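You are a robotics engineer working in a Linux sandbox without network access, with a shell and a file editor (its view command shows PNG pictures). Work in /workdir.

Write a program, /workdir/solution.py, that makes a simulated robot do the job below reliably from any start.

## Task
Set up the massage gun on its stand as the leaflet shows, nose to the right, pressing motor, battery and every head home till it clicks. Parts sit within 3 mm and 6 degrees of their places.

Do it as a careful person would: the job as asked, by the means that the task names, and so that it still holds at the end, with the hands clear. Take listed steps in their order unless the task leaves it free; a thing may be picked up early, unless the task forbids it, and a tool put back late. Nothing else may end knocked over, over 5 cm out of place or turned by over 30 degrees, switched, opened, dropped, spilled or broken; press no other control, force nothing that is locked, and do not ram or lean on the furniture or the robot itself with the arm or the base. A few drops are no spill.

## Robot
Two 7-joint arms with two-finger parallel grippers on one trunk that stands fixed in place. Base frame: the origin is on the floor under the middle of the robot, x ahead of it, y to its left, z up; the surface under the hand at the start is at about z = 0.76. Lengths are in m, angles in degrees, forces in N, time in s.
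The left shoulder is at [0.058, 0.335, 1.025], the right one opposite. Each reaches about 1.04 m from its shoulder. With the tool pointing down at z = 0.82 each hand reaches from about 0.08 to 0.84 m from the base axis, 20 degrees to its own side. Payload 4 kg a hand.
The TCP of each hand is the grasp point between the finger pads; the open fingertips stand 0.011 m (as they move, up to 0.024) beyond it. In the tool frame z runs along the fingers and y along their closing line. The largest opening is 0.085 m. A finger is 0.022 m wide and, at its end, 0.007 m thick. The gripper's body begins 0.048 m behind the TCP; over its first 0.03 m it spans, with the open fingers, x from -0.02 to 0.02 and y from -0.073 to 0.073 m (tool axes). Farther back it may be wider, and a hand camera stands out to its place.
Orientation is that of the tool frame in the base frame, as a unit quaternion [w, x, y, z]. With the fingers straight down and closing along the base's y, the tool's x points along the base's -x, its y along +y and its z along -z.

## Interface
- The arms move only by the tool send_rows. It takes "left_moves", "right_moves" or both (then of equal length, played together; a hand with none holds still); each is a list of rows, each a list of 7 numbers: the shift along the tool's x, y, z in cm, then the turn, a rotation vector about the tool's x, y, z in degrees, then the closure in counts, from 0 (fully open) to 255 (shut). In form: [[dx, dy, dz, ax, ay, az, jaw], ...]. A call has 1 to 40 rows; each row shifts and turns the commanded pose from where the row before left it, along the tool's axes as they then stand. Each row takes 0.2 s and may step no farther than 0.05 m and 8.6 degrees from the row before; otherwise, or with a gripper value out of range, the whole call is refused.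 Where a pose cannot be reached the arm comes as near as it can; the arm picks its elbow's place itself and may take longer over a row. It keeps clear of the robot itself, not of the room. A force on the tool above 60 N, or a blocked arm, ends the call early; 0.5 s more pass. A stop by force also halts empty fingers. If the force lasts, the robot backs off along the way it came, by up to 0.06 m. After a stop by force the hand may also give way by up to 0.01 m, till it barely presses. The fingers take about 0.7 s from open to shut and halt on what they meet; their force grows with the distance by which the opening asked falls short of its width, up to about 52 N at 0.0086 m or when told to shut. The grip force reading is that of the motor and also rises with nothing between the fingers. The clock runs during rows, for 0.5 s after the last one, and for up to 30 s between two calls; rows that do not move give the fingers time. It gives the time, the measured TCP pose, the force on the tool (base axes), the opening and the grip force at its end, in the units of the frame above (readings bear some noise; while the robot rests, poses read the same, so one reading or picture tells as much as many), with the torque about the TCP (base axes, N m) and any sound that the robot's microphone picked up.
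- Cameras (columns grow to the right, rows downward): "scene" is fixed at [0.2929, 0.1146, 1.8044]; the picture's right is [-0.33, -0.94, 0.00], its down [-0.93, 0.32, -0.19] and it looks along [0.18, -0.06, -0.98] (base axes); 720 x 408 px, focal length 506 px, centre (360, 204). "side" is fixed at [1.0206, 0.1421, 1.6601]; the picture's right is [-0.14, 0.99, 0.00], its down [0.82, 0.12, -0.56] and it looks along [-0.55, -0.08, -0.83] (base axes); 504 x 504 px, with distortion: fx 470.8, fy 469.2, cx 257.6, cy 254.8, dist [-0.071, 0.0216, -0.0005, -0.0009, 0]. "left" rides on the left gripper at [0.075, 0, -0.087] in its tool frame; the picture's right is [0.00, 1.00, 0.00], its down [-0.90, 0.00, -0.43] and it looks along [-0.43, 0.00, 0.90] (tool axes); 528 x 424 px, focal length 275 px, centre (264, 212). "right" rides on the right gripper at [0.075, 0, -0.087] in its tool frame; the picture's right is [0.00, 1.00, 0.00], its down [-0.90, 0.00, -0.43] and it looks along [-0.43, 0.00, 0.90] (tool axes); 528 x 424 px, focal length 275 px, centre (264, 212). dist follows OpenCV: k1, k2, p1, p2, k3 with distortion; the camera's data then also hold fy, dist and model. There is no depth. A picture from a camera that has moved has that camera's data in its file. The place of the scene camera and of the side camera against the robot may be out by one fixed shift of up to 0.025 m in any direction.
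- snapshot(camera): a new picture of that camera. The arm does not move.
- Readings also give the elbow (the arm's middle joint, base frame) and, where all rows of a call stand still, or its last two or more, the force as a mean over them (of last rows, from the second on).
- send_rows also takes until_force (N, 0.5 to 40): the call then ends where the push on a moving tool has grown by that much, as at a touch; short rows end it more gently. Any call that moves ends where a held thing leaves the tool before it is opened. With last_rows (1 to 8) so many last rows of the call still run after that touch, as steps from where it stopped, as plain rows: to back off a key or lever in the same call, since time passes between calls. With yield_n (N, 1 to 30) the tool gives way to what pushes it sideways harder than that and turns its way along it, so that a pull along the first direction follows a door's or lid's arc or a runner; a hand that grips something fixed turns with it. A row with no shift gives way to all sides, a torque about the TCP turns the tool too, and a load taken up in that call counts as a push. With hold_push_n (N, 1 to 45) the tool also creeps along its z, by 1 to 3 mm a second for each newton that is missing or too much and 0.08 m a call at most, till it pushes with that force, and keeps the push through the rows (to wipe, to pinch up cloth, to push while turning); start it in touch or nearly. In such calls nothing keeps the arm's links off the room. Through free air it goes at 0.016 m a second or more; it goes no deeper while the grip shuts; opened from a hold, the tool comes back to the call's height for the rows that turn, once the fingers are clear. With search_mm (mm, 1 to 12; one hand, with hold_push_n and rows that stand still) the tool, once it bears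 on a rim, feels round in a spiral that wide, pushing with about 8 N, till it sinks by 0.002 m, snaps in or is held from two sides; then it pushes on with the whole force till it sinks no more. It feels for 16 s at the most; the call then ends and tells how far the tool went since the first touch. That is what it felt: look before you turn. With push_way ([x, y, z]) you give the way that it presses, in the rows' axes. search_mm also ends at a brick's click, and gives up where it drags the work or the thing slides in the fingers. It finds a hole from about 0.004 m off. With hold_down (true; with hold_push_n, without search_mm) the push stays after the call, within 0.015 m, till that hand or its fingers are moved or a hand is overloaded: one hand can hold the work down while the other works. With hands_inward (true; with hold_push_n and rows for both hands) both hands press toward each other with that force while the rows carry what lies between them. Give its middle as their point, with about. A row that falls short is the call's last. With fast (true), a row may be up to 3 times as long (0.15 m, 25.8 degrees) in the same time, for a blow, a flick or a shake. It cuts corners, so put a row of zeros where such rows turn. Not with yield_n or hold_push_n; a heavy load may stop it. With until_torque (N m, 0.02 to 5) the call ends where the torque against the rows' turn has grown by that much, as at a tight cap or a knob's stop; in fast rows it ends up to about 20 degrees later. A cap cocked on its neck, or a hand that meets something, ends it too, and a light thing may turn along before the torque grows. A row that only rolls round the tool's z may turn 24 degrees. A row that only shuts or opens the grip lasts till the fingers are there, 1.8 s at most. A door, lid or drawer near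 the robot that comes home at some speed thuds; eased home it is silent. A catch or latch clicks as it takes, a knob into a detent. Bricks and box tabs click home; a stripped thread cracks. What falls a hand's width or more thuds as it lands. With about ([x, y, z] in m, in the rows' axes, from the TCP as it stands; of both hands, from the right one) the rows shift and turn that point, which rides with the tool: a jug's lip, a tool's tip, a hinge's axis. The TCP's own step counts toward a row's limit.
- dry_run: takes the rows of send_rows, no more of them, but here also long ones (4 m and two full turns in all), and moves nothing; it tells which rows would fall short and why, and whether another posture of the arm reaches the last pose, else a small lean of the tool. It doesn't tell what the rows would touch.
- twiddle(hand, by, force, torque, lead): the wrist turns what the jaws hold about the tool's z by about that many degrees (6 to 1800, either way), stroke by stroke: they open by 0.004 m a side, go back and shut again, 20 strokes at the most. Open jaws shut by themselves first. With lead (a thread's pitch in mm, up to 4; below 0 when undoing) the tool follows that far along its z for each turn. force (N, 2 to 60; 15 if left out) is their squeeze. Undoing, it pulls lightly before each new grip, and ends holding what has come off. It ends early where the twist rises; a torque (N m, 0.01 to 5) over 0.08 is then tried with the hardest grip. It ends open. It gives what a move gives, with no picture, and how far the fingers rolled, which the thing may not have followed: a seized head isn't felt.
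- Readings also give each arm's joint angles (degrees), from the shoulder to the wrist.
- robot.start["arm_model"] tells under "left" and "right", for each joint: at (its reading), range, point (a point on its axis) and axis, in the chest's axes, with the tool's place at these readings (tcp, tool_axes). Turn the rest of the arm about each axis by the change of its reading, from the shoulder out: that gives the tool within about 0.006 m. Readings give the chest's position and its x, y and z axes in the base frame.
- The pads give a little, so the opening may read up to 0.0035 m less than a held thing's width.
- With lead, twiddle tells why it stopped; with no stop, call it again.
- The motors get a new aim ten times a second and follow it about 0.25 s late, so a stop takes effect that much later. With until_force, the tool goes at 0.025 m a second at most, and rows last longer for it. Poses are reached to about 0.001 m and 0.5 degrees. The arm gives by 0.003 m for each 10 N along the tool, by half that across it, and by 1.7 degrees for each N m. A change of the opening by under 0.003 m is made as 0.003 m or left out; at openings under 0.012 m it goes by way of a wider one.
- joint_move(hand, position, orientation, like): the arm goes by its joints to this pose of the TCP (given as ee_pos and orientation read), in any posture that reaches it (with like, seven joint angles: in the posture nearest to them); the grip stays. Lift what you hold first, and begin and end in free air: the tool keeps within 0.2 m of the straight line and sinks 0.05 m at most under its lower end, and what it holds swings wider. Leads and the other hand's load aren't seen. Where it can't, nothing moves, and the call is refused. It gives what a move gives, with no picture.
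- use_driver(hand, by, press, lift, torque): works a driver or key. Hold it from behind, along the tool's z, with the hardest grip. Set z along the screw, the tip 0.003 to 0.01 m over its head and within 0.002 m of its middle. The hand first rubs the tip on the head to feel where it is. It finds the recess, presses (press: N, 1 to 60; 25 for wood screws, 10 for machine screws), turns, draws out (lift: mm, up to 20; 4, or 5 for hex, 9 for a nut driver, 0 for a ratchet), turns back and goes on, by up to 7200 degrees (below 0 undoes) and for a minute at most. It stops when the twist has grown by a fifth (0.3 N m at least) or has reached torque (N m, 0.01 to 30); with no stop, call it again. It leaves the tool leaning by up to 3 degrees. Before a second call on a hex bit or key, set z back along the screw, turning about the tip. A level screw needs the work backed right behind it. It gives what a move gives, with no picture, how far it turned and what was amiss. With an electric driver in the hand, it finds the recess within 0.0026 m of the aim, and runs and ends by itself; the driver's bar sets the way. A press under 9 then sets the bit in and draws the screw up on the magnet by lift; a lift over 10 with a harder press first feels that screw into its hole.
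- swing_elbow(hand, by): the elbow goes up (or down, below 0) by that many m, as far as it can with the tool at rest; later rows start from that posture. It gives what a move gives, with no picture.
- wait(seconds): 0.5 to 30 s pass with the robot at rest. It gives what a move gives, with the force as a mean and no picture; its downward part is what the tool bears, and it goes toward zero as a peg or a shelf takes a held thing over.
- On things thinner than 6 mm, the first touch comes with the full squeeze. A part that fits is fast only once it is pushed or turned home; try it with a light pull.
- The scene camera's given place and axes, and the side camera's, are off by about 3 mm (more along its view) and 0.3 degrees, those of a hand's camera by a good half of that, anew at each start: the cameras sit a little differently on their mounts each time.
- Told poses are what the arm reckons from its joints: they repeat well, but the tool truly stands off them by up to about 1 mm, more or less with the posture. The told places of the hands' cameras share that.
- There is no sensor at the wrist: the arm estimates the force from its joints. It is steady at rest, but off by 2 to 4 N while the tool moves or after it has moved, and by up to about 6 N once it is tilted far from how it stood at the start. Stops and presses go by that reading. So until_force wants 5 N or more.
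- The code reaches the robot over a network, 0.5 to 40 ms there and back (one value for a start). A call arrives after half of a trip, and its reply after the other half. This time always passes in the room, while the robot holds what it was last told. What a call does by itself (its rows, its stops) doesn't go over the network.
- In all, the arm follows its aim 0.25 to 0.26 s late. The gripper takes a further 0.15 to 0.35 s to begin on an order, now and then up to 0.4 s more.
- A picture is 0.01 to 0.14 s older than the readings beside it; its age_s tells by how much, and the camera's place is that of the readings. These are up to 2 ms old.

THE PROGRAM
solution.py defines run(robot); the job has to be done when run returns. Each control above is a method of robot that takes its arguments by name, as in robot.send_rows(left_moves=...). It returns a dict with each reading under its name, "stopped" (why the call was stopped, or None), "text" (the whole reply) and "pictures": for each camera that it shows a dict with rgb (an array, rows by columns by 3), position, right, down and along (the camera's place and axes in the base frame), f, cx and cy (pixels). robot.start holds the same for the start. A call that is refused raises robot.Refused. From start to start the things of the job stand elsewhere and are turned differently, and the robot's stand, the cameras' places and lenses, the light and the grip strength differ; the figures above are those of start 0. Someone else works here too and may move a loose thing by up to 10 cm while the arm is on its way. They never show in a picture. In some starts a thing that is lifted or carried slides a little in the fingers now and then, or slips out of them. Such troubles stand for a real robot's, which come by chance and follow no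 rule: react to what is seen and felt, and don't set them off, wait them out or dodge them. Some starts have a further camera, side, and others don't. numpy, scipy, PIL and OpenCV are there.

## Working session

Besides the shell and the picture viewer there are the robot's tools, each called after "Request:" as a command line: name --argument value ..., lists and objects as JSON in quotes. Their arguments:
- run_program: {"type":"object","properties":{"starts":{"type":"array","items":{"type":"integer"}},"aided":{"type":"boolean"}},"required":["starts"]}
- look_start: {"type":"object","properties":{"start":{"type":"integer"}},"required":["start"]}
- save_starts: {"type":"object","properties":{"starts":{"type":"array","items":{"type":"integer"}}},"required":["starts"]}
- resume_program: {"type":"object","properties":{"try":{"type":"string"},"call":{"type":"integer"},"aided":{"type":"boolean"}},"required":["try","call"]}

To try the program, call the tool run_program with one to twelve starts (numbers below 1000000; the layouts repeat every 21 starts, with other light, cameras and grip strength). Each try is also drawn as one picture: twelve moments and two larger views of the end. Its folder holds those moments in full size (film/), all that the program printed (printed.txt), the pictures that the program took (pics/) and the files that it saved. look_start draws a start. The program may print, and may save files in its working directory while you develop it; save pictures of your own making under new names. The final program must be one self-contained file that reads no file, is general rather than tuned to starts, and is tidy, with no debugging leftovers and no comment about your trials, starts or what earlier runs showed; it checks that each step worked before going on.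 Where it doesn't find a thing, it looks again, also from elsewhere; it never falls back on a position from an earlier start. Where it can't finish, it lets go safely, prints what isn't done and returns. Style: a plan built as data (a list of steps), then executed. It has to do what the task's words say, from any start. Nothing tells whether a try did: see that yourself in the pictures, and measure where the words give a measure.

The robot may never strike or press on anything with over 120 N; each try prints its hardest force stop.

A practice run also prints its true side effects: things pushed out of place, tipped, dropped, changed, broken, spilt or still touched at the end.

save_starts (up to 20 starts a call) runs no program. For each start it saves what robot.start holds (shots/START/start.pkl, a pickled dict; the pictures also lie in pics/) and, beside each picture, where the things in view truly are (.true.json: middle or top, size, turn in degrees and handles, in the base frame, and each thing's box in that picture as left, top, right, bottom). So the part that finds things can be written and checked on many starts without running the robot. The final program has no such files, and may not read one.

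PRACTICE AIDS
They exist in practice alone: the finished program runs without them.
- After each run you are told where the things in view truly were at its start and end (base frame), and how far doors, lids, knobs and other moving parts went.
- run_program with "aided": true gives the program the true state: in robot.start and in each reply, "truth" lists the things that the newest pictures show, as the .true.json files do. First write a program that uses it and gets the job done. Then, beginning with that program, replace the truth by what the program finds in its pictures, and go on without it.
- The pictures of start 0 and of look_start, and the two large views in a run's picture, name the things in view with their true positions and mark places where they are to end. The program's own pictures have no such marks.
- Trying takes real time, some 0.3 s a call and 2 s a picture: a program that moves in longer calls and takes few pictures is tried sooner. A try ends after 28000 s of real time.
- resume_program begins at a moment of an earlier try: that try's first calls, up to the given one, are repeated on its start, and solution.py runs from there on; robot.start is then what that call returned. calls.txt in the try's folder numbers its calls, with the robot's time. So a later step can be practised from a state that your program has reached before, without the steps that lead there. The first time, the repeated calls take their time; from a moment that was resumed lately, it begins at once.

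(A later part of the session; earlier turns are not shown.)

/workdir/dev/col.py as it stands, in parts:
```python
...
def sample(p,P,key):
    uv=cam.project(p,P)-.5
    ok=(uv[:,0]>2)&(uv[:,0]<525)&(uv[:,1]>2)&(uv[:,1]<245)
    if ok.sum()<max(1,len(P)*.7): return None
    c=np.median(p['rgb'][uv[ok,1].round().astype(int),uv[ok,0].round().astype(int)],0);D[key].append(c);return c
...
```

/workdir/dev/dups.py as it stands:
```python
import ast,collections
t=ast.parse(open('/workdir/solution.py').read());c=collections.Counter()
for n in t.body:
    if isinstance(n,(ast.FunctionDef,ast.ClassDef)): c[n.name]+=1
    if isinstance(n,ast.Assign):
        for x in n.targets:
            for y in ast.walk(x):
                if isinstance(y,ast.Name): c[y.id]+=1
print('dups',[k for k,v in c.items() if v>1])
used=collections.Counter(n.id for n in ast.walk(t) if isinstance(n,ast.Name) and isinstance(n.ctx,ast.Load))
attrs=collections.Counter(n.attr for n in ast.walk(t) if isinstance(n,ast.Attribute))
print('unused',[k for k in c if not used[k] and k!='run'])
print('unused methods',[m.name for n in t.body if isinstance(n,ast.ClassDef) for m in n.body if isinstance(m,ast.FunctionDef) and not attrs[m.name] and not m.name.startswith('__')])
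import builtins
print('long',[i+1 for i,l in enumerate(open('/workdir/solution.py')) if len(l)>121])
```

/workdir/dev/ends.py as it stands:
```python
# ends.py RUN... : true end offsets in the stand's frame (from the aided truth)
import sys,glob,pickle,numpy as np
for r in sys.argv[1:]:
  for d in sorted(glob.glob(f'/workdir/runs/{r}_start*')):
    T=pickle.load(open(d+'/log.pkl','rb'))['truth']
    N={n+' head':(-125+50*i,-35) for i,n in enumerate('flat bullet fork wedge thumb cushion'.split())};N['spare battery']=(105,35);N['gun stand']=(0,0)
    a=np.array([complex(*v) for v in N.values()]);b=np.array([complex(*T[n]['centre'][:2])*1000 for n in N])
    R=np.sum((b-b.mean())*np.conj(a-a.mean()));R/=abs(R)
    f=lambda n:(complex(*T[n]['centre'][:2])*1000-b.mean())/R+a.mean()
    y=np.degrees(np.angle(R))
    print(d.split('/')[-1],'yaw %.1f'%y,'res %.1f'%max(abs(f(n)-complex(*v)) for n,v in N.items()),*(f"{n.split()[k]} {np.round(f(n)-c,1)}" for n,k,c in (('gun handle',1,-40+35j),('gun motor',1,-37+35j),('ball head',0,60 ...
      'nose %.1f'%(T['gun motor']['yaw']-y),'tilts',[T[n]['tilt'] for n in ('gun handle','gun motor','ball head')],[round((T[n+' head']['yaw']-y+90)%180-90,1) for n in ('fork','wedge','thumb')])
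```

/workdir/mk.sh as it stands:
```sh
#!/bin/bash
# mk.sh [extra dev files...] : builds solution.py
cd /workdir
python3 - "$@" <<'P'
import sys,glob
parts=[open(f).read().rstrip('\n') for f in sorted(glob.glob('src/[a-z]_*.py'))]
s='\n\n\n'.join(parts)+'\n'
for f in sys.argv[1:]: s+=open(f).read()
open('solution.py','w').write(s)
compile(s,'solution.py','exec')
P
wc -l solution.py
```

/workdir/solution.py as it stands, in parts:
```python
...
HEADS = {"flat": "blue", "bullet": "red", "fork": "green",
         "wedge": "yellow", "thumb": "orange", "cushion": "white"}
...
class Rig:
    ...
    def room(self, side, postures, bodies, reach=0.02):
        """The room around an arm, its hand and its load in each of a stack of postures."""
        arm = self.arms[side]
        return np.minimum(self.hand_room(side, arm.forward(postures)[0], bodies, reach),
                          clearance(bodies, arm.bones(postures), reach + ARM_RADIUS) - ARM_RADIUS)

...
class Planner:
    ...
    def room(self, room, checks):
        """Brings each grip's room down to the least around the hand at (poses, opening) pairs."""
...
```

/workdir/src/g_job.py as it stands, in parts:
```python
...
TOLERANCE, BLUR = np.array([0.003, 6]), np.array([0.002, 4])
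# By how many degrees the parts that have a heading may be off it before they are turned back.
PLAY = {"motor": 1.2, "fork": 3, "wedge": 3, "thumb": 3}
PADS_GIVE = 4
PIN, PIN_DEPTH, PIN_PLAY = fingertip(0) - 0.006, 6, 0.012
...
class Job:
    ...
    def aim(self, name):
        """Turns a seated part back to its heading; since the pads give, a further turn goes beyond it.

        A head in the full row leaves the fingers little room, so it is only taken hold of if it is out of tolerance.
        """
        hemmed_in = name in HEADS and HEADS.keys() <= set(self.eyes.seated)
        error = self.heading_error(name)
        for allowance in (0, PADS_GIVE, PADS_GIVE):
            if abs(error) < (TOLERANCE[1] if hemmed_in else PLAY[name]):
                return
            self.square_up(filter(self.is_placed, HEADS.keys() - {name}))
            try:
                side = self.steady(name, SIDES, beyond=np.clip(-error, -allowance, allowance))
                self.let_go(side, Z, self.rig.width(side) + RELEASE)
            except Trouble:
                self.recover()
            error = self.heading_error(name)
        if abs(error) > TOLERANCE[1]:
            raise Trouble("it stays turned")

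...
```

```bash
cd /workdir; python3 dev/ends.py 043 | cut -c1-200; grep -n -B6 -A8 'no way to the motor' runs/043_start3005/notes.txt | cut -c1-170
```

```text
043_start2005 yaw -95.4 res 0.7 handle (-0.6-0.3j) motor (-0.5-1j) ball (324.3+42.9j) nose 0.4 tilts [0, 0, 180] [np.float64(0.4), np.float64(0.4), np.float64(-0.6)]
043_start2011 yaw -90.0 res 0.9 handle 0.1j motor 0.1j ball 1.1j nose -0.0 tilts [0, 0, 90] [np.float64(-0.0), np.float64(-0.0), np.float64(-2.0)]
043_start2016 yaw -90.8 res 1.0 handle (0.9+0.5j) motor (0.9+0.6j) ball (1+0.9j) nose 0.8 tilts [0, 0, 90] [np.float64(0.8), np.float64(-0.2), np.float64(-0.2)]
043_start3001 yaw -91.0 res 1.2 handle (-0.3+0.2j) motor (-0.3+0.2j) ball (-0.3+1j) nose 1.0 tilts [0, 0, 90] [np.float64(0.0), np.float64(1.0), np.float64(-3.0)]
043_start3002 yaw -92.8 res 0.8 handle (-0.2-0.4j) motor (-0.2-0.3j) ball (-0.2+1.5j) nose 0.8 tilts [0, 0, 90] [np.float64(0.8), np.float64(0.8), np.float64(0.8)]
043_start3003 yaw -93.7 res 253.8 handle (32.3-10.8j) motor (32.3-10.6j) ball (32.2-6.2j) nose 2.7 tilts [0, 0, 90] [np.float64(3.7), np.float64(-26.3), np.float64(2.7)]
043_start3004 yaw -88.5 res 0.9 handle (-0.1+0.2j) motor (-0.1+1.1j) ball (0.9+0.5j) nose 0.5 tilts [0, 0, 90] [np.float64(0.5), np.float64(0.5), np.float64(0.5)]
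043_start3005 yaw -93.5 res 1.3 handle (0.1+0.4j) motor (0.1+0.6j) ball (1.2+1.5j) nose 0.5 tilts [0, 0, 90] [np.float64(0.5), np.float64(0.5), np.float64(0.5)]
043_start3006 yaw -89.7 res 0.9 handle (0.3+0.3j) motor (0.3+0.3j) ball (0.4+0.7j) nose -0.3 tilts [0, 0, 90] [np.float64(-0.3), np.float64(-0.3), np.float64(2.7)]
043_start3007 yaw -87.5 res 1.5 handle 0.3j motor 0.2j ball (0.2+1j) nose 0.5 tilts [0, 0, 90] [np.float64(-0.5), np.float64(0.5), np.float64(0.5)]
043_start3008 yaw -90.2 res 0.8 handle (-0.2+0.4j) motor (-0.2+0.4j) ball (-0.2+2.6j) nose 1.2 tilts [0, 0, 90] [np.float64(0.2), np.float64(0.2), np.float64(-0.8)]
043_start677059 yaw -91.1 res 1.3 handle (-0.4-0.1j) motor (-0.4-0j) ball (0.6+1j) nose 0.1 tilts [0, 0, 90] [np.float64(0.1), np.float64(1.1), np.float64(-0.9)]
56-[354 563s] locate thumb q0.72 err[0.6 -0.4 1.0] t0/0
57-[354 563s] locate cushion q0.87 err[0.9 -0.3 0.4] t0/0
58-[354 563s] next_move ball direct r0.9 p45 z43 w46+20
59-[370 588s] grasp ball w45.2/46 err[-0.1 0.1 -0.5] t0/0
60-[406 643s] measure ball n3 q0.58 host0.41 chg 0.5mm 0.9deg off[-0.6 1.2 58.8] 0.7deg err[0.5 -0.1 -0.4] t91/90
61-[411 651s] measure ball n2 q0.65 host0.37 chg 0.4mm 0.8deg off[0.7 0.4 26.1] 0.6deg err[0.8 -0.1 0.1] t89/90
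62:[412 652s] !! there is no way to the motor
63-[437 689s] measure ball n3 q0.64 host0.43 chg 1.4mm 1.3deg off[-1.0 0.8 59.7] 1.2deg err[-0.0 -0.2 -0.6] t91/90
64-[442 697s] measure ball n2 q0.66 host0.47 chg 0.7mm 1.4deg off[0.4 -1.2 25.8] 1.0deg err[0.5 0.8 -0.9] t90/89
65-[452 711s] grasp motor w51.5/52 err[0.4 0.5 -1.7] t0/0
66-[453 712s] steady left
67-[455 716s] enter ball F2:11.1/[0.2 1.1]/0.1 B[0.8 1.0 0.1] True
68-[464 723s] press ball F5:11.2/[0.9 0.7]/0.1 B[1.2 0.5 0.1] | F10:10.4/[1.3 0.7]/0.2 B[1.6 0.1 0.0] | F10:5.7/[0.4 0.2]/0.1 B[0.6 -0.6 0.0] | F13:5.2/[1.0 0.4]/0.2 B[1.
69-[470 734s] install DONE ball
70-[480 744s] verify motor:0.9mm 1.2deg
```

```bash
cd /workdir; for d in runs/04[013]_*; do echo -n "$(basename $d | sed 's/_start/ /'): "; grep 'heading_error motor' $d/notes.txt | awk '{printf "%s ",$5}'; echo; done | paste - - - | cut -c1-160; python3 dev/ends.py 040 041 2>/dev/null | awk '{print $1,$11,$13}' | paste - - - | cut -c1-160
```

```text
040 1724: 0.7 0.5 	040 2001: 1.6 0.3 0.4 	040 2002: 0.3 0.2 
040 2003: 0.0 0.0 	040 2004: 0.9 0.8 	040 2005: 0.2 0.2 
040 2006: 0.6 0.7 	040 2007: 1.6 0.1 0.1 	040 2008: 0.0 0.1 
040 2009: 0.7 0.7 	040 2010: 1.6 0.5 0.4 	040 677059: 0.4 0.6 
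041 2001: 0.3 0.4 	041 2011: 1.1 1.2 	041 2012: 0.7 0.7 
041 2013: -0.2 -0.2 	041 2014: 1.0 1.0 	041 2015: 1.3 0.0 0.0 
041 2016: 0.0 0.0 	041 2017: 0.6 0.5 	041 2018: 1.4 0.4 0.4 
041 2019: 0.4 0.5 	041 2020: 1.0 0.9 	041 2021: 0.8 0.8 
043 2005: -0.1 -0.1 	043 2011: 0.4 0.5 	043 2016: 2.0 0.4 0.4 
043 3001: 0.6 0.5 	043 3002: 0.7 0.9 	043 3003: 1.2 0.1 0.3 
043 3004: 2.1 0.3 0.4 	043 3005: 0.9 0.8 	043 3006: 2.3 -0.0 0.1 
043 3007: 1.6 0.0 0.1 	043 3008: 1.2 1.1 	043 677059: 0.3 0.2 
040_start1724 (0.4+1.2j) 0.7	040_start2001 (0.1+1.2j) 0.5	040_start2002 (-0+0.5j) 0.0
040_start2003 0.3j 0.4	040_start2004 (0.7+1.4j) 0.6	040_start2005 (-0.6+0.8j) 0.8
040_start2006 1.6j 0.8	040_start2007 (0.2+0.9j) -0.1	040_start2008 0.1j -0.0
040_start2009 (1+1.6j) 0.7	040_start2010 (1.2+1.1j) -0.1	040_start677059 (0.7+0.8j) 1.1
041_start2001 (1.1+0.5j) 0.4	041_start2011 (81.8-34.9j) -79.1	041_start2012 (0.7+0.9j) 1.1
041_start2013 (-0.4+0.5j) 0.1	041_start2014 (0.7+1.8j) 1.1	041_start2015 (-0.2+0.9j) -0.2
041_start2016 (399.2+35.3j) 34.4	041_start2017 (-0.3+0.9j) 0.7	041_start2018 (0.6+1j) 0.7
041_start2019 (0.5+0.9j) 0.6	041_start2020 (0.2+2j) 0.5	041_start2021 (1+1.1j) 1.0
```

```bash
cd /workdir; python3 - <<'P'
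p='/workdir/src/g_job.py';s=open(p).read()
def rep(a,b):
    global s
    assert s.count(a)==1,a
    s=s.replace(a,b)
rep('''# By how many degrees the parts that have a heading may be off it before they are turned back.
PLAY = {"motor": 1.2, "fork": 3, "wedge": 3, "thumb": 3}
''','''# By how many degrees the parts that have a heading may be off it; the motor swings the ball along with it.
PLAY = {"motor": 1.7, "fork": 6, "wedge": 6, "thumb": 6}
''')
rep('''        A head in the full row leaves the fingers little room, so it is only taken hold of if it is out of tolerance.
        """
        hemmed_in = name in HEADS and HEADS.keys() <= set(self.eyes.seated)
''','''        Half of its play is let pass, and all of it once the row is full and leaves the fingers little room.
        """
        limit = PLAY[name] if HEADS.keys() <= set(self.eyes.seated) else PLAY[name] / 2
''')
rep('''            if abs(error) < (TOLERANCE[1] if hemmed_in else PLAY[name]):''','''            if abs(error) < limit:''')
open(p,'w').write(s)
P
./mk.sh; python3 dev/dups.py; diff -rq src src_bak9; grep -n -i -E 'truth|pickle|open\(|debug|trial|earlier run|start [0-9]|todo|print\(' solution.py; sed -n 1,32p solution.py; cp solution.py keep/clean_048.py; rm -rf src_bak12; cp -r src src_bak12
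python3 - <<'P'
import random
random.seed(48);used=set();out=[]
for k in random.sample(range(21),21):
    out.append(random.randrange(1000,47000)*21+k)
print(out)
P
```

```text
2497 solution.py
dups []
unused []
unused methods ['face', 'review', 'aim', 'withdraw', 'check']
long []
Files src/a_geometry.py and src_bak9/a_geometry.py differ
Files src/d_rig.py and src_bak9/d_rig.py differ
Files src/f_eyes.py and src_bak9/f_eyes.py differ
Files src/f_fitting.py and src_bak9/f_fitting.py differ
Files src/g_job.py and src_bak9/g_job.py differ
2494:            print("Not done: all of the job.")
2497:        print(f"Not done: {action} the {thing} ({trouble}).")
"""Sets up the massage gun and its heads on their stand, as the leaflet shows.

Things are modelled as convex pieces. Their poses are found by fitting the
pieces' outlines to the hand cameras' pictures, and the same pieces serve to
plan grasps and paths that touch nothing. The job itself is the list PLAN.
"""
import contextlib
import functools
import itertools
from collections import namedtuple

import cv2
import numpy as np
from scipy.linalg import block_diag
from scipy.ndimage import maximum_filter1d
from scipy.spatial import ConvexHull
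from scipy.spatial.transform import Rotation

MM = 0.001
TABLE_Z = 0.76
X, Y, Z = np.eye(3)
SIDES = ("left", "right")


class Trouble(Exception):
    """An attempt failed in a way that a new look and a new attempt may mend."""


class Missing(Trouble):
    """A search of the whole table didn't turn up a part."""


[121901, 604222, 108385, 203321, 707604, 946203, 245375, 198315, 98904, 981815, 775376, 422521, 487669, 982572, 485830, 151533, 349340, 395233, 385715, 912891, 41011]
```

Request:
run_program --starts '[121901,604222,108385,203321,707604,946203,245375,198315,98904,981815,775376]'

```text
start 121901: the program ran to its end; ended at 1288 s after 922 calls; force stops 0; side effects: none; picture: runs/048_start121901/film.png
truly, at the start (base frame, m): gun stand middle [0.561, -0.012, 0.79], turned -91.0 degrees; gun handle middle [0.638, -0.338, 0.836], turned 135.0 degrees; gun motor middle [0.512, 0.248, 0.819], turned -91.0 degrees; spare battery middle [0.668, -0.261, 0.793], turned -151.0 degrees; flat head middle [0.582, -0.222, 0.808], turned -1.0 degrees; bullet head middle [0.542, -0.308, 0.786], turned -95.0 degrees; fork head middle [0.504, -0.38, 0.771], turned -12.0 degrees; wedge head middle [0.591, 0.278, 0.814], turned -1.0 degrees; thumb head middle [0.664, 0.197, 0.814], turned -1.0 degrees; cushion head middle [0.589, 0.198, 0.812], turned -1.0 degrees; ball head middle [0.666, 0.277, 0.818], turned -1.0 degrees; grey latch tongue middle [0.723, -0.173, 0.904], turned to 0.0 degrees (shut 0.0, open 20.0); A-marked box front latch middle [0.733, -0.173, 0.911], turned to 165.0 degrees (shut 0.0, open 165.0); drying board middle [0.586, -0.012, 0.779], turned -91.0 degrees; red gym shorts middle [0.602, 0.466, 0.79], its own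 corners (two of the hem, then the upper outer ends) [[0.558, 0.354, 0.785], [0.531, 0.468, 0.761], [0.678, 0.502, 0.762], [0.578, 0.332, 0.767]], the middle of its top edge [0.725, 0.432, 0.776], 19% lying open
truly, at the end (base frame, m): gun stand middle [0.561, -0.011, 0.79], turned -91.0 degrees; gun handle middle [0.598, 0.029, 0.842], turned 175.0 degrees; gun motor middle [0.598, 0.026, 0.925], turned -91.0 degrees; spare battery middle [0.595, -0.117, 0.816], turned -54.0 degrees; flat head middle [0.53, 0.114, 0.816], turned 68.0 degrees; bullet head middle [0.529, 0.064, 0.825], turned 175.0 degrees; fork head middle [0.528, 0.014, 0.824], turned 89.0 degrees; wedge head middle [0.527, -0.036, 0.822], turned -91.0 degrees; thumb head middle [0.526, -0.086, 0.822], turned 89.0 degrees; cushion head middle [0.525, -0.136, 0.82], turned -8.0 degrees; ball head middle [0.596, -0.072, 0.932], turned 178.0 degrees; red gym shorts middle [0.602, 0.466, 0.79], its own corners (two of the hem, then the upper outer ends) [[0.558, 0.354, 0.785], [0.531, 0.468, 0.761], [0.678, 0.502, 0.762], [0.578, 0.332, 0.767]], the middle of its top edge [0.725, 0.432, 0.776], 19% lying open
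truly, parts that move: grey latch tongue turns from 0 (shut) to 20 (open) degrees: 0 at the start, 0 to 0 on the way, 0 at the end; A-marked box front latch turns from 0 (shut) to 165 (open) degrees: 165 at the start, 165 to 165 on the way, 165 at the end; kitchen scale tare button slides from 0 (shut) to 2 (open) mm: -0 at the start, -0 to -0 on the way, -0 at the end; collar grip turns from 0 (shut) to 40 (open) degrees: -0 at the start, -0 to -0 on the way, -0 at the end

start 604222: the program ran to its end; ended at 1925 s after 1204 calls; force stops 0; side effects: none; picture: runs/048_start604222/film.png
truly, at the start (base frame, m): gun stand middle [0.665, 0.087, 0.79], turned 106.0 degrees; gun handle middle [0.598, -0.117, 0.836], turned 10.0 degrees; gun motor middle [0.62, 0.335, 0.819], turned -90.0 degrees; spare battery middle [0.772, -0.206, 0.793], turned 85.0 degrees; flat head middle [0.732, -0.139, 0.789], turned -126.0 degrees; bullet head middle [0.654, -0.176, 0.786], turned 162.0 degrees; fork head middle [0.566, -0.213, 0.775], turned 158.0 degrees; wedge head middle [0.698, 0.366, 0.814], turned 0.0 degrees; thumb head middle [0.773, 0.286, 0.814], turned 0.0 degrees; cushion head middle [0.698, 0.286, 0.812], turned 0.0 degrees; ball head middle [0.773, 0.366, 0.818], turned 0.0 degrees; grey latch tongue middle [0.823, -0.074, 0.904], turned to 0.0 degrees (shut 0.0, open 20.0); A-marked box front latch middle [0.833, -0.074, 0.911], turned to 165.0 degrees (shut 0.0, open 165.0)
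truly, at the end (base frame, m): gun stand middle [0.676, 0.084, 0.79], turned -95.0 degrees; gun handle middle [0.716, 0.12, 0.842], turned 27.0 degrees; gun motor middle [0.715, 0.117, 0.925], turned -94.0 degrees; spare battery middle [0.703, -0.024, 0.816], turned 163.0 degrees; flat head middle [0.652, 0.211, 0.816], turned -123.0 degrees; bullet head middle [0.648, 0.162, 0.825], turned 148.0 degrees; fork head middle [0.644, 0.112, 0.824], turned 85.0 degrees; wedge head middle [0.64, 0.062, 0.822], turned -95.0 degrees; thumb head middle [0.636, 0.012, 0.822], turned 86.0 degrees; cushion head middle [0.632, -0.038, 0.82], turned -41.0 degrees; ball head middle [0.708, 0.021, 0.932], turned -4.0 degrees; red gym shorts middle [0.702, 0.566, 0.79], its own corners (two of the hem, then the upper outer ends) [[0.658, 0.453, 0.785], [0.631, 0.568, 0.761], [0.778, 0.602, 0.762], [0.678, 0.432, 0.767]], the middle of its top edge [0.825, 0.531, 0.776], 19% lying open
truly, parts that move: grey latch tongue turns from 0 (shut) to 20 (open) degrees: 0 at the start, 0 to 0 on the way, 0 at the end; A-marked box front latch turns from 0 (shut) to 165 (open) degrees: 165 at the start, 165 to 165 on the way, 165 at the end; kitchen scale tare button slides from 0 (shut) to 2 (open) mm: -0 at the start, -0 to -0 on the way, -0 at the end; collar grip turns from 0 (shut) to 40 (open) degrees: -0 at the start, -0 to -0 on the way, -0 at the end; collar grip turns from 0 (shut) to 40 (open) degrees: -0 at the start, -0 to -0 on the way, -0 at the end; collar grip turns from 0 (shut) to 40 (open) degrees: -0 at the start, -0 to -0 on the way, -0 at the end; collar grip turns from 0 (shut) to 40 (open) degrees: -0 at the start, -0 to -0 on the way, -0 at the end

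start 108385: the program ran to its end; ended at 1337 s after 926 calls; force stops 0; side effects: none; picture: runs/048_start108385/film.png
truly, at the start (base frame, m): gun stand middle [0.61, -0.052, 0.79], turned -88.0 degrees; gun handle middle [0.544, -0.278, 0.836], turned -92.0 degrees; gun motor middle [0.546, 0.205, 0.819], turned -88.0 degrees; spare battery middle [0.874, -0.32, 0.779], turned -170.0 degrees; flat head middle [0.644, -0.261, 0.808], turned 2.0 degrees; bullet head middle [0.7, -0.272, 0.786], turned 48.0 degrees; fork head middle [0.567, -0.344, 0.815], turned 2.0 degrees; wedge head middle [0.623, 0.239, 0.814], turned 2.0 degrees; thumb head middle [0.701, 0.162, 0.814], turned 2.0 degrees; cushion head middle [0.626, 0.159, 0.812], turned 2.0 degrees; ball head middle [0.697, 0.242, 0.818], turned 2.0 degrees; grey latch tongue middle [0.77, -0.204, 0.904], turned to 0.0 degrees (shut 0.0, open 20.0); A-marked box front latch middle [0.779, -0.203, 0.911], turned to 165.0 degrees (shut 0.0, open 165.0); drying board middle [0.635, -0.051, 0.779], turned -88.0 degrees
truly, at the end (base frame, m): gun stand middle [0.61, -0.052, 0.79], turned -88.0 degrees; gun handle middle [0.645, -0.01, 0.842], turned -85.0 degrees; gun motor middle [0.645, -0.013, 0.925], turned -87.0 degrees; spare battery middle [0.651, -0.155, 0.816], turned -76.0 degrees; flat head middle [0.571, 0.073, 0.817], turned 31.0 degrees; bullet head middle [0.574, 0.022, 0.825], turned -177.0 degrees; fork head middle [0.575, -0.028, 0.824], turned 92.0 degrees; wedge head middle [0.577, -0.078, 0.822], turned -87.0 degrees; thumb head middle [0.579, -0.128, 0.822], turned 93.0 degrees; cushion head middle [0.582, -0.178, 0.82], turned 14.0 degrees; ball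 head middle [0.649, -0.11, 0.932], turned -179.0 degrees; red gym shorts middle [0.652, 0.466, 0.79], its own corners (two of the hem, then the upper outer ends) [[0.608, 0.353, 0.785], [0.581, 0.468, 0.761], [0.728, 0.502, 0.762], [0.628, 0.332, 0.767]], the middle of its top edge [0.775, 0.431, 0.776], 19% lying open
truly, parts that move: grey latch tongue turns from 0 (shut) to 20 (open) degrees: 0 at the start, 0 to 0 on the way, 0 at the end; A-marked box front latch turns from 0 (shut) to 165 (open) degrees: 165 at the start, 165 to 165 on the way, 165 at the end; kitchen scale tare button slides from 0 (shut) to 2 (open) mm: -0 at the start, -0 to -0 on the way, -0 at the end; A-marked box rear latch turns from 0 (shut) to 165 (open) degrees: 165 at the start, 165 to 165 on the way, 165 at the end; grey latch tongue turns from 0 (shut) to 20 (open) degrees: 0 at the start, 0 to 0 on the way, 0 at the end; grey latch tongue turns from 0 (shut) to 20 (open) degrees: 0 at the start, 0 to 0 on the way, 0 at the end; collar grip turns from 0 (shut) to 40 (open) degrees: -0 at the start, -0 to -0 on the way, -0 at the end; collar grip turns from 0 (shut) to 40 (open) degrees: -0 at the start, -0 to -0 on the way, -0 at the end

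start 203321: the program ran to its end; ended at 1405 s after 983 calls; force stops 0; side effects: none; picture: runs/048_start203321/film.png
truly, at the start (base frame, m): gun stand middle [0.664, -0.059, 0.79], turned -93.0 degrees; gun handle middle [0.608, -0.295, 0.836], turned -133.0 degrees; gun motor middle [0.622, 0.203, 0.819], turned -93.0 degrees; spare battery middle [0.766, -0.335, 0.793], turned 164.0 degrees; flat head middle [0.728, -0.262, 0.789], turned -31.0 degrees; bullet head middle [0.675, -0.349, 0.817], turned -3.0 degrees; fork head middle [0.609, -0.426, 0.771], turned 167.0 degrees; wedge head middle [0.702, 0.23, 0.814], turned -3.0 degrees; thumb head middle [0.773, 0.147, 0.814], turned -3.0 degrees; cushion head middle [0.698, 0.15, 0.812], turned -3.0 degrees; ball head middle [0.777, 0.226, 0.818], turned -3.0 degrees
truly, at the end (base frame, m): gun stand middle [0.664, -0.058, 0.79], turned -93.0 degrees; gun handle middle [0.703, -0.02, 0.842], turned -73.0 degrees; gun motor middle [0.702, -0.023, 0.925], turned -93.0 degrees; spare battery middle [0.695, -0.165, 0.816], turned -66.0 degrees; flat head middle [0.636, 0.068, 0.816], turned -133.0 degrees; bullet head middle [0.634, 0.018, 0.825], turned 52.0 degrees; fork head middle [0.632, -0.032, 0.824], turned -92.0 degrees; wedge head middle [0.629, -0.082, 0.822], turned -92.0 degrees; thumb head middle [0.627, -0.132, 0.822], turned 84.0 degrees; cushion head middle [0.625, -0.182, 0.82], turned 10.0 degrees; ball head middle [0.698, -0.12, 0.932], turned 177.0 degrees; red gym shorts middle [0.702, 0.416, 0.79], its own corners (two of the hem, then the upper outer ends) [[0.658, 0.304, 0.785], [0.631, 0.418, 0.761], [0.778, 0.452, 0.762], [0.678, 0.282, 0.767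]], the middle of its top edge [0.825, 0.382, 0.776], 19% lying open
truly, parts that move: kitchen scale tare button slides from 0 (shut) to 2 (open) mm: -0 at the start, -0 to -0 on the way, -0 at the end; grey latch tongue turns from 0 (shut) to 20 (open) degrees: 0 at the start, 0 to 0 on the way, 0 at the end; A-marked box front latch turns from 0 (shut) to 165 (open) degrees: 165 at the start, 165 to 165 on the way, 165 at the end; collar grip turns from 0 (shut) to 40 (open) degrees: -0 at the start, -0 to -0 on the way, -0 at the end

start 707604: the program ran to its end; ended at 1428 s after 989 calls; force stops 0; side effects: none; picture: runs/048_start707604/film.png
truly, at the start (base frame, m): gun stand middle [0.624, 0.091, 0.79], turned -89.0 degrees; gun handle middle [0.551, -0.114, 0.836], turned 38.0 degrees; gun motor middle [0.565, 0.348, 0.819], turned -89.0 degrees; spare battery middle [0.717, -0.208, 0.793], turned -40.0 degrees; flat head middle [0.612, -0.108, 0.789], turned -85.0 degrees; bullet head middle [0.604, -0.181, 0.803], turned 124.0 degrees; fork head middle [0.611, -0.244, 0.783], turned -4.0 degrees; wedge head middle [0.642, 0.381, 0.814], turned 1.0 degrees; thumb head middle [0.719, 0.303, 0.814], turned 1.0 degrees; cushion head middle [0.644, 0.301, 0.812], turned 1.0 degrees; ball head middle [0.717, 0.383, 0.818], turned 1.0 degrees; red gym shorts middle [0.652, 0.566, 0.79], its own corners (two of the hem, then the upper outer ends) [[0.608, 0.453, 0.785], [0.581, 0.568, 0.761], [0.728, 0.602, 0.762], [0.628, 0.432, 0.767]], the middle of its top edge [0.775, 0.531, 0.776], 19% lying open; drying board middle [0.649, 0.091, 0.779], turned -89.0 degrees; massage gun leaflet middle [0.898, 0.305, 0.893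], turned -95.0 degrees
truly, at the end (base frame, m): gun stand middle [0.624, 0.091, 0.79], turned -89.0 degrees; gun handle middle [0.66, 0.131, 0.842], turned 69.0 degrees; gun motor middle [0.66, 0.128, 0.925], turned -88.0 degrees; spare battery middle [0.663, -0.013, 0.816], turned 157.0 degrees; flat head middle [0.587, 0.215, 0.816], turned 114.0 degrees; bullet head middle [0.589, 0.165, 0.825], turned -120.0 degrees; fork head middle [0.59, 0.115, 0.824], turned 90.0 degrees; wedge head middle [0.591, 0.065, 0.822], turned -88.0 degrees; thumb head middle [0.592, 0.015, 0.823], turned -88.0 degrees; cushion head middle [0.593, -0.035, 0.82], turned -62.0 degrees; ball head middle [0.662, 0.031, 0.932], turned 1.0 degrees; red gym shorts middle [0.653, 0.565, 0.789], its own corners (two of the hem, then the upper outer ends) [[0.609, 0.453, 0.785], [0.581, 0.568, 0.761], [0.728, 0.602, 0.762], [0.628, 0.432, 0.766]], the middle of its top edge [0.775, 0.532, 0.775], 19% lying open
truly, parts that move: grey latch tongue turns from 0 (shut) to 20 (open) degrees: 0 at the start, 0 to 0 on the way, 0 at the end; A-marked box front latch turns from 0 (shut) to 165 (open) degrees: 165 at the start, 165 to 165 on the way, 165 at the end; kitchen scale tare button slides from 0 (shut) to 2 (open) mm: -0 at the start, -0 to -0 on the way, -0 at the end; collar grip turns from 0 (shut) to 40 (open) degrees: -0 at the start, -0 to -0 on the way, -0 at the end

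start 946203: the program ran to its end; ended at 1314 s after 900 calls; force stops 0; side effects: none; picture: runs/048_start946203/film.png
truly, at the start (base frame, m): gun stand middle [0.658, -0.06, 0.79], turned -89.0 degrees; gun handle middle [0.616, -0.296, 0.836], turned -90.0 degrees; gun motor middle [0.598, 0.197, 0.819], turned -89.0 degrees; spare battery middle [0.81, -0.379, 0.79], turned -20.0 degrees; flat head middle [0.732, -0.263, 0.789], turned -35.0 degrees; bullet head middle [0.738, -0.312, 0.786], turned 136.0 degrees; fork head middle [0.647, -0.356, 0.785], turned 7.0 degrees; wedge head middle [0.675, 0.23, 0.814], turned 1.0 degrees; thumb head middle [0.752, 0.152, 0.814], turned 1.0 degrees; cushion head middle [0.677, 0.15, 0.812], turned 1.0 degrees; ball head middle [0.75, 0.232, 0.818], turned 1.0 degrees; red gym shorts middle [0.702, 0.416, 0.79], its own corners (two of the hem, then the upper outer ends) [[0.658, 0.303, 0.785], [0.631, 0.418, 0.761], [0.778, 0.452, 0.762], [0.678, 0.282, 0.767]], the middle of its top edge [0.825, 0.381, 0.776], 19% lying open; grey latch tongue middle [0.823, -0.224, 0.904], turned to 0.0 degrees (shut 0.0, open 20.0); A-marked box front latch middle [0.833, -0.224, 0.911], turned to 165.0 degrees (shut 0.0, open 165.0); drying board middle [0.683, -0.06, 0.779], turned -89.0 degrees
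truly, at the end (base frame, m): gun stand middle [0.658, -0.06, 0.79], turned -89.0 degrees; gun handle middle [0.694, -0.019, 0.842], turned -37.0 degrees; gun motor middle [0.694, -0.022, 0.925], turned -88.0 degrees; spare battery middle [0.697, -0.164, 0.817], turned 161.0 degrees; flat head middle [0.622, 0.064, 0.816], turned -144.0 degrees; bullet head middle [0.623, 0.014, 0.825], turned 172.0 degrees; fork head middle [0.624, -0.036, 0.824], turned 91.0 degrees; wedge head middle [0.625, -0.086, 0.822], turned -88.0 degrees; thumb head middle [0.626, -0.136, 0.822], turned 91.0 degrees; cushion head middle [0.628, -0.186, 0.82], turned 2.0 degrees; ball head middle [0.697, -0.119, 0.932], turned -179.0 degrees; red gym shorts middle [0.702, 0.416, 0.79], its own corners (two of the hem, then the upper outer ends) [[0.658, 0.303, 0.785], [0.631, 0.418, 0.761], [0.778, 0.452, 0.762], [0.678, 0.282, 0.767]], the middle of its top edge [0.825, 0.381, 0.776], 19% lying open
truly, parts that move: grey latch tongue turns from 0 (shut) to 20 (open) degrees: 0 at the start, 0 to 0 on the way, 0 at the end; A-marked box front latch turns from 0 (shut) to 165 (open) degrees: 165 at the start, 165 to 165 on the way, 165 at the end; kitchen scale tare button slides from 0 (shut) to 2 (open) mm: -0 at the start, -0 to -0 on the way, -0 at the end; collar grip turns from 0 (shut) to 40 (open) degrees: -0 at the start, -0 to -0 on the way, -0 at the end

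start 245375: the program ran to its end; ended at 1489 s after 1018 calls; force stops 0; side effects: none; picture: runs/048_start245375/film.png
truly, at the start (base frame, m): gun stand middle [0.65, -0.128, 0.79], turned 100.0 degrees; gun handle middle [0.567, -0.325, 0.836], turned -90.0 degrees; gun motor middle [0.567, 0.144, 0.819], turned -90.0 degrees; spare battery middle [0.74, -0.385, 0.793], turned -87.0 degrees; flat head middle [0.645, -0.325, 0.808], turned 0.0 degrees; bullet head middle [0.645, -0.405, 0.817], turned 0.0 degrees; fork head middle [0.565, -0.405, 0.815], turned 0.0 degrees; wedge head middle [0.645, 0.175, 0.814], turned 0.0 degrees; thumb head middle [0.72, 0.095, 0.814], turned 0.0 degrees; cushion head middle [0.645, 0.095, 0.812], turned 0.0 degrees; ball head middle [0.72, 0.175, 0.818], turned 0.0 degrees; grey latch tongue middle [0.773, -0.274, 0.904], turned to 0.0 degrees (shut 0.0, open 20.0); A-marked box front latch middle [0.783, -0.274, 0.911], turned to 165.0 degrees (shut 0.0, open 165.0); drying board middle [0.645, -0.115, 0.779], turned -90.0 degrees; red gym shorts middle [0.652, 0.366, 0.79], its own corners (two of the hem, then the upper outer ends) [[0.608, 0.253, 0.785], [0.581, 0.368, 0.761], [0.728, 0.402, 0.762], [0.628, 0.232, 0.767]], the middle of its top edge [0.775, 0.331, 0.776], 19% lying open
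truly, at the end (base frame, m): gun stand middle [0.622, -0.103, 0.79], turned -93.0 degrees; gun handle middle [0.661, -0.065, 0.842], turned -75.0 degrees; gun motor middle [0.66, -0.068, 0.925], turned -93.0 degrees; spare battery middle [0.652, -0.21, 0.816], turned 90.0 degrees; flat head middle [0.596, 0.024, 0.816], turned 34.0 degrees; bullet head middle [0.593, -0.026, 0.825], turned 56.0 degrees; fork head middle [0.59, -0.076, 0.824], turned 87.0 degrees; wedge head middle [0.587, -0.126, 0.823], turned -93.0 degrees; thumb head middle [0.584, -0.176, 0.822], turned 84.0 degrees; cushion head middle [0.581, -0.226, 0.82], turned -1.0 degrees; ball head middle [0.656, -0.165, 0.932], turned 177.0 degrees; red gym shorts middle [0.652, 0.366, 0.79], its own corners (two of the hem, then the upper outer ends) [[0.608, 0.253, 0.785], [0.581, 0.368, 0.761], [0.728, 0.402, 0.762], [0.628, 0.232, 0.767]], the middle of its top edge [0.775, 0.331, 0.776], 19% lying open
truly, parts that move: grey latch tongue turns from 0 (shut) to 20 (open) degrees: 0 at the start, 0 to 0 on the way, 0 at the end; A-marked box front latch turns from 0 (shut) to 165 (open) degrees: 165 at the start, 165 to 165 on the way, 165 at the end; kitchen scale tare button slides from 0 (shut) to 2 (open) mm: -0 at the start, -0 to -0 on the way, -0 at the end; grey latch tongue turns from 0 (shut) to 20 (open) degrees: 0 at the start, 0 to 0 on the way, 0 at the end; grey latch tongue turns from 0 (shut) to 20 (open) degrees: 0 at the start, 0 to 0 on the way, 0 at the end

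start 198315: the program ran to its end; ended at 1291 s after 920 calls; force stops 0; side effects: none; picture: runs/048_start198315/film.png
truly, at the start (base frame, m): gun stand middle [0.606, -0.007, 0.79], turned -91.0 degrees; gun handle middle [0.533, -0.246, 0.836], turned 33.0 degrees; gun motor middle [0.557, 0.253, 0.819], turned -91.0 degrees; spare battery middle [0.716, -0.335, 0.793], turned 61.0 degrees; flat head middle [0.684, -0.227, 0.788], turned 103.0 degrees; bullet head middle [0.627, -0.297, 0.817], turned -1.0 degrees; fork head middle [0.578, -0.339, 0.783], turned -22.0 degrees; wedge head middle [0.636, 0.283, 0.814], turned -1.0 degrees; thumb head middle [0.71, 0.201, 0.814], turned -1.0 degrees; cushion head middle [0.635, 0.203, 0.812], turned -1.0 degrees; ball head middle [0.711, 0.281, 0.818], turned -1.0 degrees; grey latch tongue middle [0.773, -0.173, 0.904], turned to 0.0 degrees (shut 0.0, open 20.0); A-marked box front latch middle [0.783, -0.173, 0.911], turned to 165.0 degrees (shut 0.0, open 165.0); drying board middle [0.631, -0.007, 0.779], turned -91.0 degrees; red gym shorts middle [0.652, 0.466, 0.79], its own corners (two of the hem, then the upper outer ends) [[0.608, 0.354, 0.785], [0.581, 0.468, 0.761], [0.728, 0.502, 0.762], [0.628, 0.332, 0.767]], the middle of its top edge [0.775, 0.432, 0.776], 19% lying open
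truly, at the end (base frame, m): gun stand middle [0.607, -0.007, 0.79], turned -91.0 degrees; gun handle middle [0.644, 0.033, 0.842], turned 64.0 degrees; gun motor middle [0.644, 0.03, 0.925], turned -91.0 degrees; spare battery middle [0.642, -0.112, 0.816], turned -147.0 degrees; flat head middle [0.575, 0.119, 0.816], turned 120.0 degrees; bullet head middle [0.575, 0.069, 0.825], turned 61.0 degrees; fork head middle [0.574, 0.019, 0.824], turned 89.0 degrees; wedge head middle [0.573, -0.031, 0.822], turned -90.0 degrees; thumb head middle [0.572, -0.081, 0.822], turned 88.0 degrees; cushion head middle [0.572, -0.131, 0.821], turned -37.0 degrees; ball head middle [0.642, -0.067, 0.932], turned 178.0 degrees; red gym shorts middle [0.652, 0.466, 0.79], its own corners (two of the hem, then the upper outer ends) [[0.608, 0.354, 0.785], [0.581, 0.468, 0.761], [0.728, 0.502, 0.762], [0.628, 0.332, 0.767]], the middle of its top edge [0.775, 0.432, 0.776], 19% lying open
truly, parts that move: grey latch tongue turns from 0 (shut) to 20 (open) degrees: 0 at the start, 0 to 0 on the way, 0 at the end; A-marked box front latch turns from 0 (shut) to 165 (open) degrees: 165 at the start, 165 to 165 on the way, 165 at the end; kitchen scale tare button slides from 0 (shut) to 2 (open) mm: -0 at the start, -0 to -0 on the way, -0 at the end; collar grip turns from 0 (shut) to 40 (open) degrees: -0 at the start, -0 to -0 on the way, -0 at the end; grey latch tongue turns from 0 (shut) to 20 (open) degrees: 0 at the start, 0 to 0 on the way, 0 at the end; grey latch tongue turns from 0 (shut) to 20 (open) degrees: 0 at the start, 0 to 0 on the way, 0 at the end

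start 98904: the program ran to its end; ended at 1201 s after 865 calls; force stops 0; side effects: none; picture: runs/048_start98904/film.png
truly, at the start (base frame, m): gun stand middle [0.57, 0.085, 0.79], turned -90.0 degrees; gun handle middle [0.51, -0.138, 0.836], turned 172.0 degrees; gun motor middle [0.517, 0.344, 0.819], turned -90.0 degrees; spare battery middle [0.667, -0.165, 0.81], turned -90.0 degrees; flat head middle [0.595, -0.125, 0.808], turned 0.0 degrees; bullet head middle [0.648, -0.232, 0.786], turned 161.0 degrees; fork head middle [0.515, -0.205, 0.815], turned 0.0 degrees; wedge head middle [0.595, 0.375, 0.814], turned 0.0 degrees; thumb head middle [0.67, 0.295, 0.814], turned 0.0 degrees; cushion head middle [0.595, 0.295, 0.812], turned 0.0 degrees; ball head middle [0.67, 0.375, 0.818], turned 0.0 degrees; drying board middle [0.595, 0.085, 0.779], turned -90.0 degrees; red gym shorts middle [0.602, 0.566, 0.79], its own corners (two of the hem, then the upper outer ends) [[0.558, 0.453, 0.785], [0.531, 0.568, 0.761], [0.678, 0.602, 0.762], [0.578, 0.432, 0.767]], the middle of its top edge [0.725, 0.531, 0.776], 19% lying open; massage gun leaflet middle [0.851, 0.331, 0.893], turned -92.0 degrees; grey latch tongue middle [0.723, -0.074, 0.904], turned to 0.0 degrees (shut 0.0, open 20.0); A-marked box front latch middle [0.733, -0.074, 0.911], turned to 165.0 degrees (shut 0.0, open 165.0)
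truly, at the end (base frame, m): gun stand middle [0.571, 0.085, 0.79], turned -90.0 degrees; gun handle middle [0.607, 0.125, 0.842], turned -156.0 degrees; gun motor middle [0.607, 0.122, 0.925], turned -90.0 degrees; spare battery middle [0.607, -0.02, 0.816], turned -72.0 degrees; flat head middle [0.537, 0.209, 0.817], turned 6.0 degrees; bullet head middle [0.537, 0.16, 0.825], turned 170.0 degrees; fork head middle [0.537, 0.11, 0.823], turned 90.0 degrees; wedge head middle [0.537, 0.06, 0.822], turned -90.0 degrees; thumb head middle [0.537, 0.01, 0.822], turned -88.0 degrees; cushion head middle [0.537, -0.04, 0.82], turned -28.0 degrees; ball head middle [0.607, 0.024, 0.932], turned 180.0 degrees; red gym shorts middle [0.602, 0.566, 0.79], its own corners (two of the hem, then the upper outer ends) [[0.558, 0.453, 0.785], [0.531, 0.568, 0.761], [0.678, 0.602, 0.762], [0.578, 0.432, 0.767]], the middle of its top edge [0.725, 0.531, 0.776], 19% lying open
truly, parts that move: grey latch tongue turns from 0 (shut) to 20 (open) degrees: 0 at the start, 0 to 0 on the way, 0 at the end; A-marked box front latch turns from 0 (shut) to 165 (open) degrees: 165 at the start, 165 to 165 on the way, 165 at the end; kitchen scale tare button slides from 0 (shut) to 2 (open) mm: -0 at the start, -0 to -0 on the way, -0 at the end; collar grip turns from 0 (shut) to 40 (open) degrees: -0 at the start, -0 to -0 on the way, -0 at the end

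start 981815: the program ran to its end; ended at 1405 s after 965 calls; force stops 0; side effects: none; picture: runs/048_start981815/film.png
truly, at the start (base frame, m): gun stand middle [0.556, -0.028, 0.79], turned -98.0 degrees; gun handle middle [0.519, -0.224, 0.836], turned -89.0 degrees; gun motor middle [0.513, 0.245, 0.819], turned -89.0 degrees; spare battery middle [0.686, -0.334, 0.793], turned -119.0 degrees; flat head middle [0.597, -0.223, 0.808], turned 1.0 degrees; bullet head middle [0.598, -0.303, 0.817], turned 1.0 degrees; fork head middle [0.474, -0.335, 0.777], turned -179.0 degrees; wedge head middle [0.59, 0.277, 0.814], turned 1.0 degrees; thumb head middle [0.666, 0.198, 0.814], turned 1.0 degrees; cushion head middle [0.591, 0.197, 0.812], turned 1.0 degrees; ball head middle [0.665, 0.278, 0.818], turned 1.0 degrees; grey latch tongue middle [0.723, -0.174, 0.904], turned to 0.0 degrees (shut 0.0, open 20.0); A-marked box front latch middle [0.733, -0.174, 0.911], turned to 165.0 degrees (shut 0.0, open 165.0); drying board middle [0.594, -0.013, 0.779], turned -89.0 degrees
truly, at the end (base frame, m): gun stand middle [0.57, -0.013, 0.79], turned -93.0 degrees; gun handle middle [0.609, 0.025, 0.842], turned -73.0 degrees; gun motor middle [0.609, 0.022, 0.925], turned -93.0 degrees; spare battery middle [0.6, -0.12, 0.817], turned -54.0 degrees; flat head middle [0.544, 0.114, 0.816], turned 37.0 degrees; bullet head middle [0.541, 0.064, 0.825], turned 44.0 degrees; fork head middle [0.538, 0.014, 0.824], turned 88.0 degrees; wedge head middle [0.535, -0.036, 0.822], turned -93.0 degrees; thumb head middle [0.532, -0.086, 0.822], turned 85.0 degrees; cushion head middle [0.529, -0.136, 0.82], turned -26.0 degrees; ball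 head middle [0.603, -0.075, 0.932], turned 176.0 degrees; red gym shorts middle [0.602, 0.466, 0.79], its own corners (two of the hem, then the upper outer ends) [[0.558, 0.353, 0.785], [0.531, 0.468, 0.761], [0.678, 0.502, 0.762], [0.578, 0.332, 0.767]], the middle of its top edge [0.725, 0.431, 0.776], 19% lying open
truly, parts that move: grey latch tongue turns from 0 (shut) to 20 (open) degrees: 0 at the start, 0 to 0 on the way, 0 at the end; A-marked box front latch turns from 0 (shut) to 165 (open) degrees: 165 at the start, 165 to 165 on the way, 165 at the end; kitchen scale tare button slides from 0 (shut) to 2 (open) mm: -0 at the start, -0 to -0 on the way, -0 at the end; grey latch tongue turns from 0 (shut) to 20 (open) degrees: 0 at the start, 0 to 0 on the way, 0 at the end; grey latch tongue turns from 0 (shut) to 20 (open) degrees: 0 at the start, 0 to 0 on the way, 0 at the end; collar grip turns from 0 (shut) to 40 (open) degrees: -0 at the start, -0 to -0 on the way, -0 at the end

start 775376: the program ran to its end; ended at 1368 s after 912 calls; force stops 0; side effects: none; picture: runs/048_start775376/film.png
truly, at the start (base frame, m): gun stand middle [0.659, -0.024, 0.79], turned -91.0 degrees; gun handle middle [0.591, -0.215, 0.836], turned -165.0 degrees; gun motor middle [0.609, 0.236, 0.819], turned -91.0 degrees; spare battery middle [0.776, -0.293, 0.793], turned -142.0 degrees; flat head middle [0.682, -0.234, 0.808], turned -1.0 degrees; bullet head middle [0.727, -0.324, 0.786], turned -124.0 degrees; fork head middle [0.643, -0.308, 0.785], turned -171.0 degrees; wedge head middle [0.688, 0.266, 0.814], turned -1.0 degrees; thumb head middle [0.762, 0.185, 0.814], turned -1.0 degrees; cushion head middle [0.687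, 0.186, 0.812], turned -1.0 degrees; ball head middle [0.763, 0.265, 0.818], turned -1.0 degrees; grey latch tongue middle [0.823, -0.174, 0.904], turned to 0.0 degrees (shut 0.0, open 20.0)
truly, at the end (base frame, m): gun stand middle [0.66, -0.024, 0.79], turned -91.0 degrees; gun handle middle [0.697, 0.016, 0.842], turned -177.0 degrees; gun motor middle [0.697, 0.013, 0.925], turned -90.0 degrees; spare battery middle [0.695, -0.129, 0.817], turned -97.0 degrees; flat head middle [0.628, 0.102, 0.816], turned 14.0 degrees; bullet head middle [0.627, 0.052, 0.825], turned -173.0 degrees; fork head middle [0.626, 0.002, 0.824], turned 88.0 degrees; wedge head middle [0.626, -0.048, 0.822], turned -90.0 degrees; thumb head middle [0.625, -0.098, 0.822], turned 89.0 degrees; cushion head middle [0.625, -0.148, 0.82], turned -6.0 degrees; ball head middle [0.696, -0.084, 0.932], turned 179.0 degrees; red gym shorts middle [0.702, 0.466, 0.79], its own corners (two of the hem, then the upper outer ends) [[0.658, 0.353, 0.785], [0.631, 0.468, 0.761], [0.778, 0.502, 0.762], [0.678, 0.332, 0.767]], the middle of its top edge [0.825, 0.431, 0.776], 19% lying open
truly, parts that move: grey latch tongue turns from 0 (shut) to 20 (open) degrees: 0 at the start, 0 to 0 on the way, 0 at the end; A-marked box front latch turns from 0 (shut) to 165 (open) degrees: 165 at the start, 165 to 165 on the way, 165 at the end; collar grip turns from 0 (shut) to 40 (open) degrees: -0 at the start, -0 to -0 on the way, -0 at the end; kitchen scale tare button slides from 0 (shut) to 2 (open) mm: -0 at the start, -0 to -0 on the way, -0 at the end
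```

```bash
cd /workdir; cmp solution.py keep/clean_048.py && echo "solution.py = clean_048"; grep -l "Not done" runs/048_*/printed.txt | wc -l
```

```text
solution.py = clean_048
0
```

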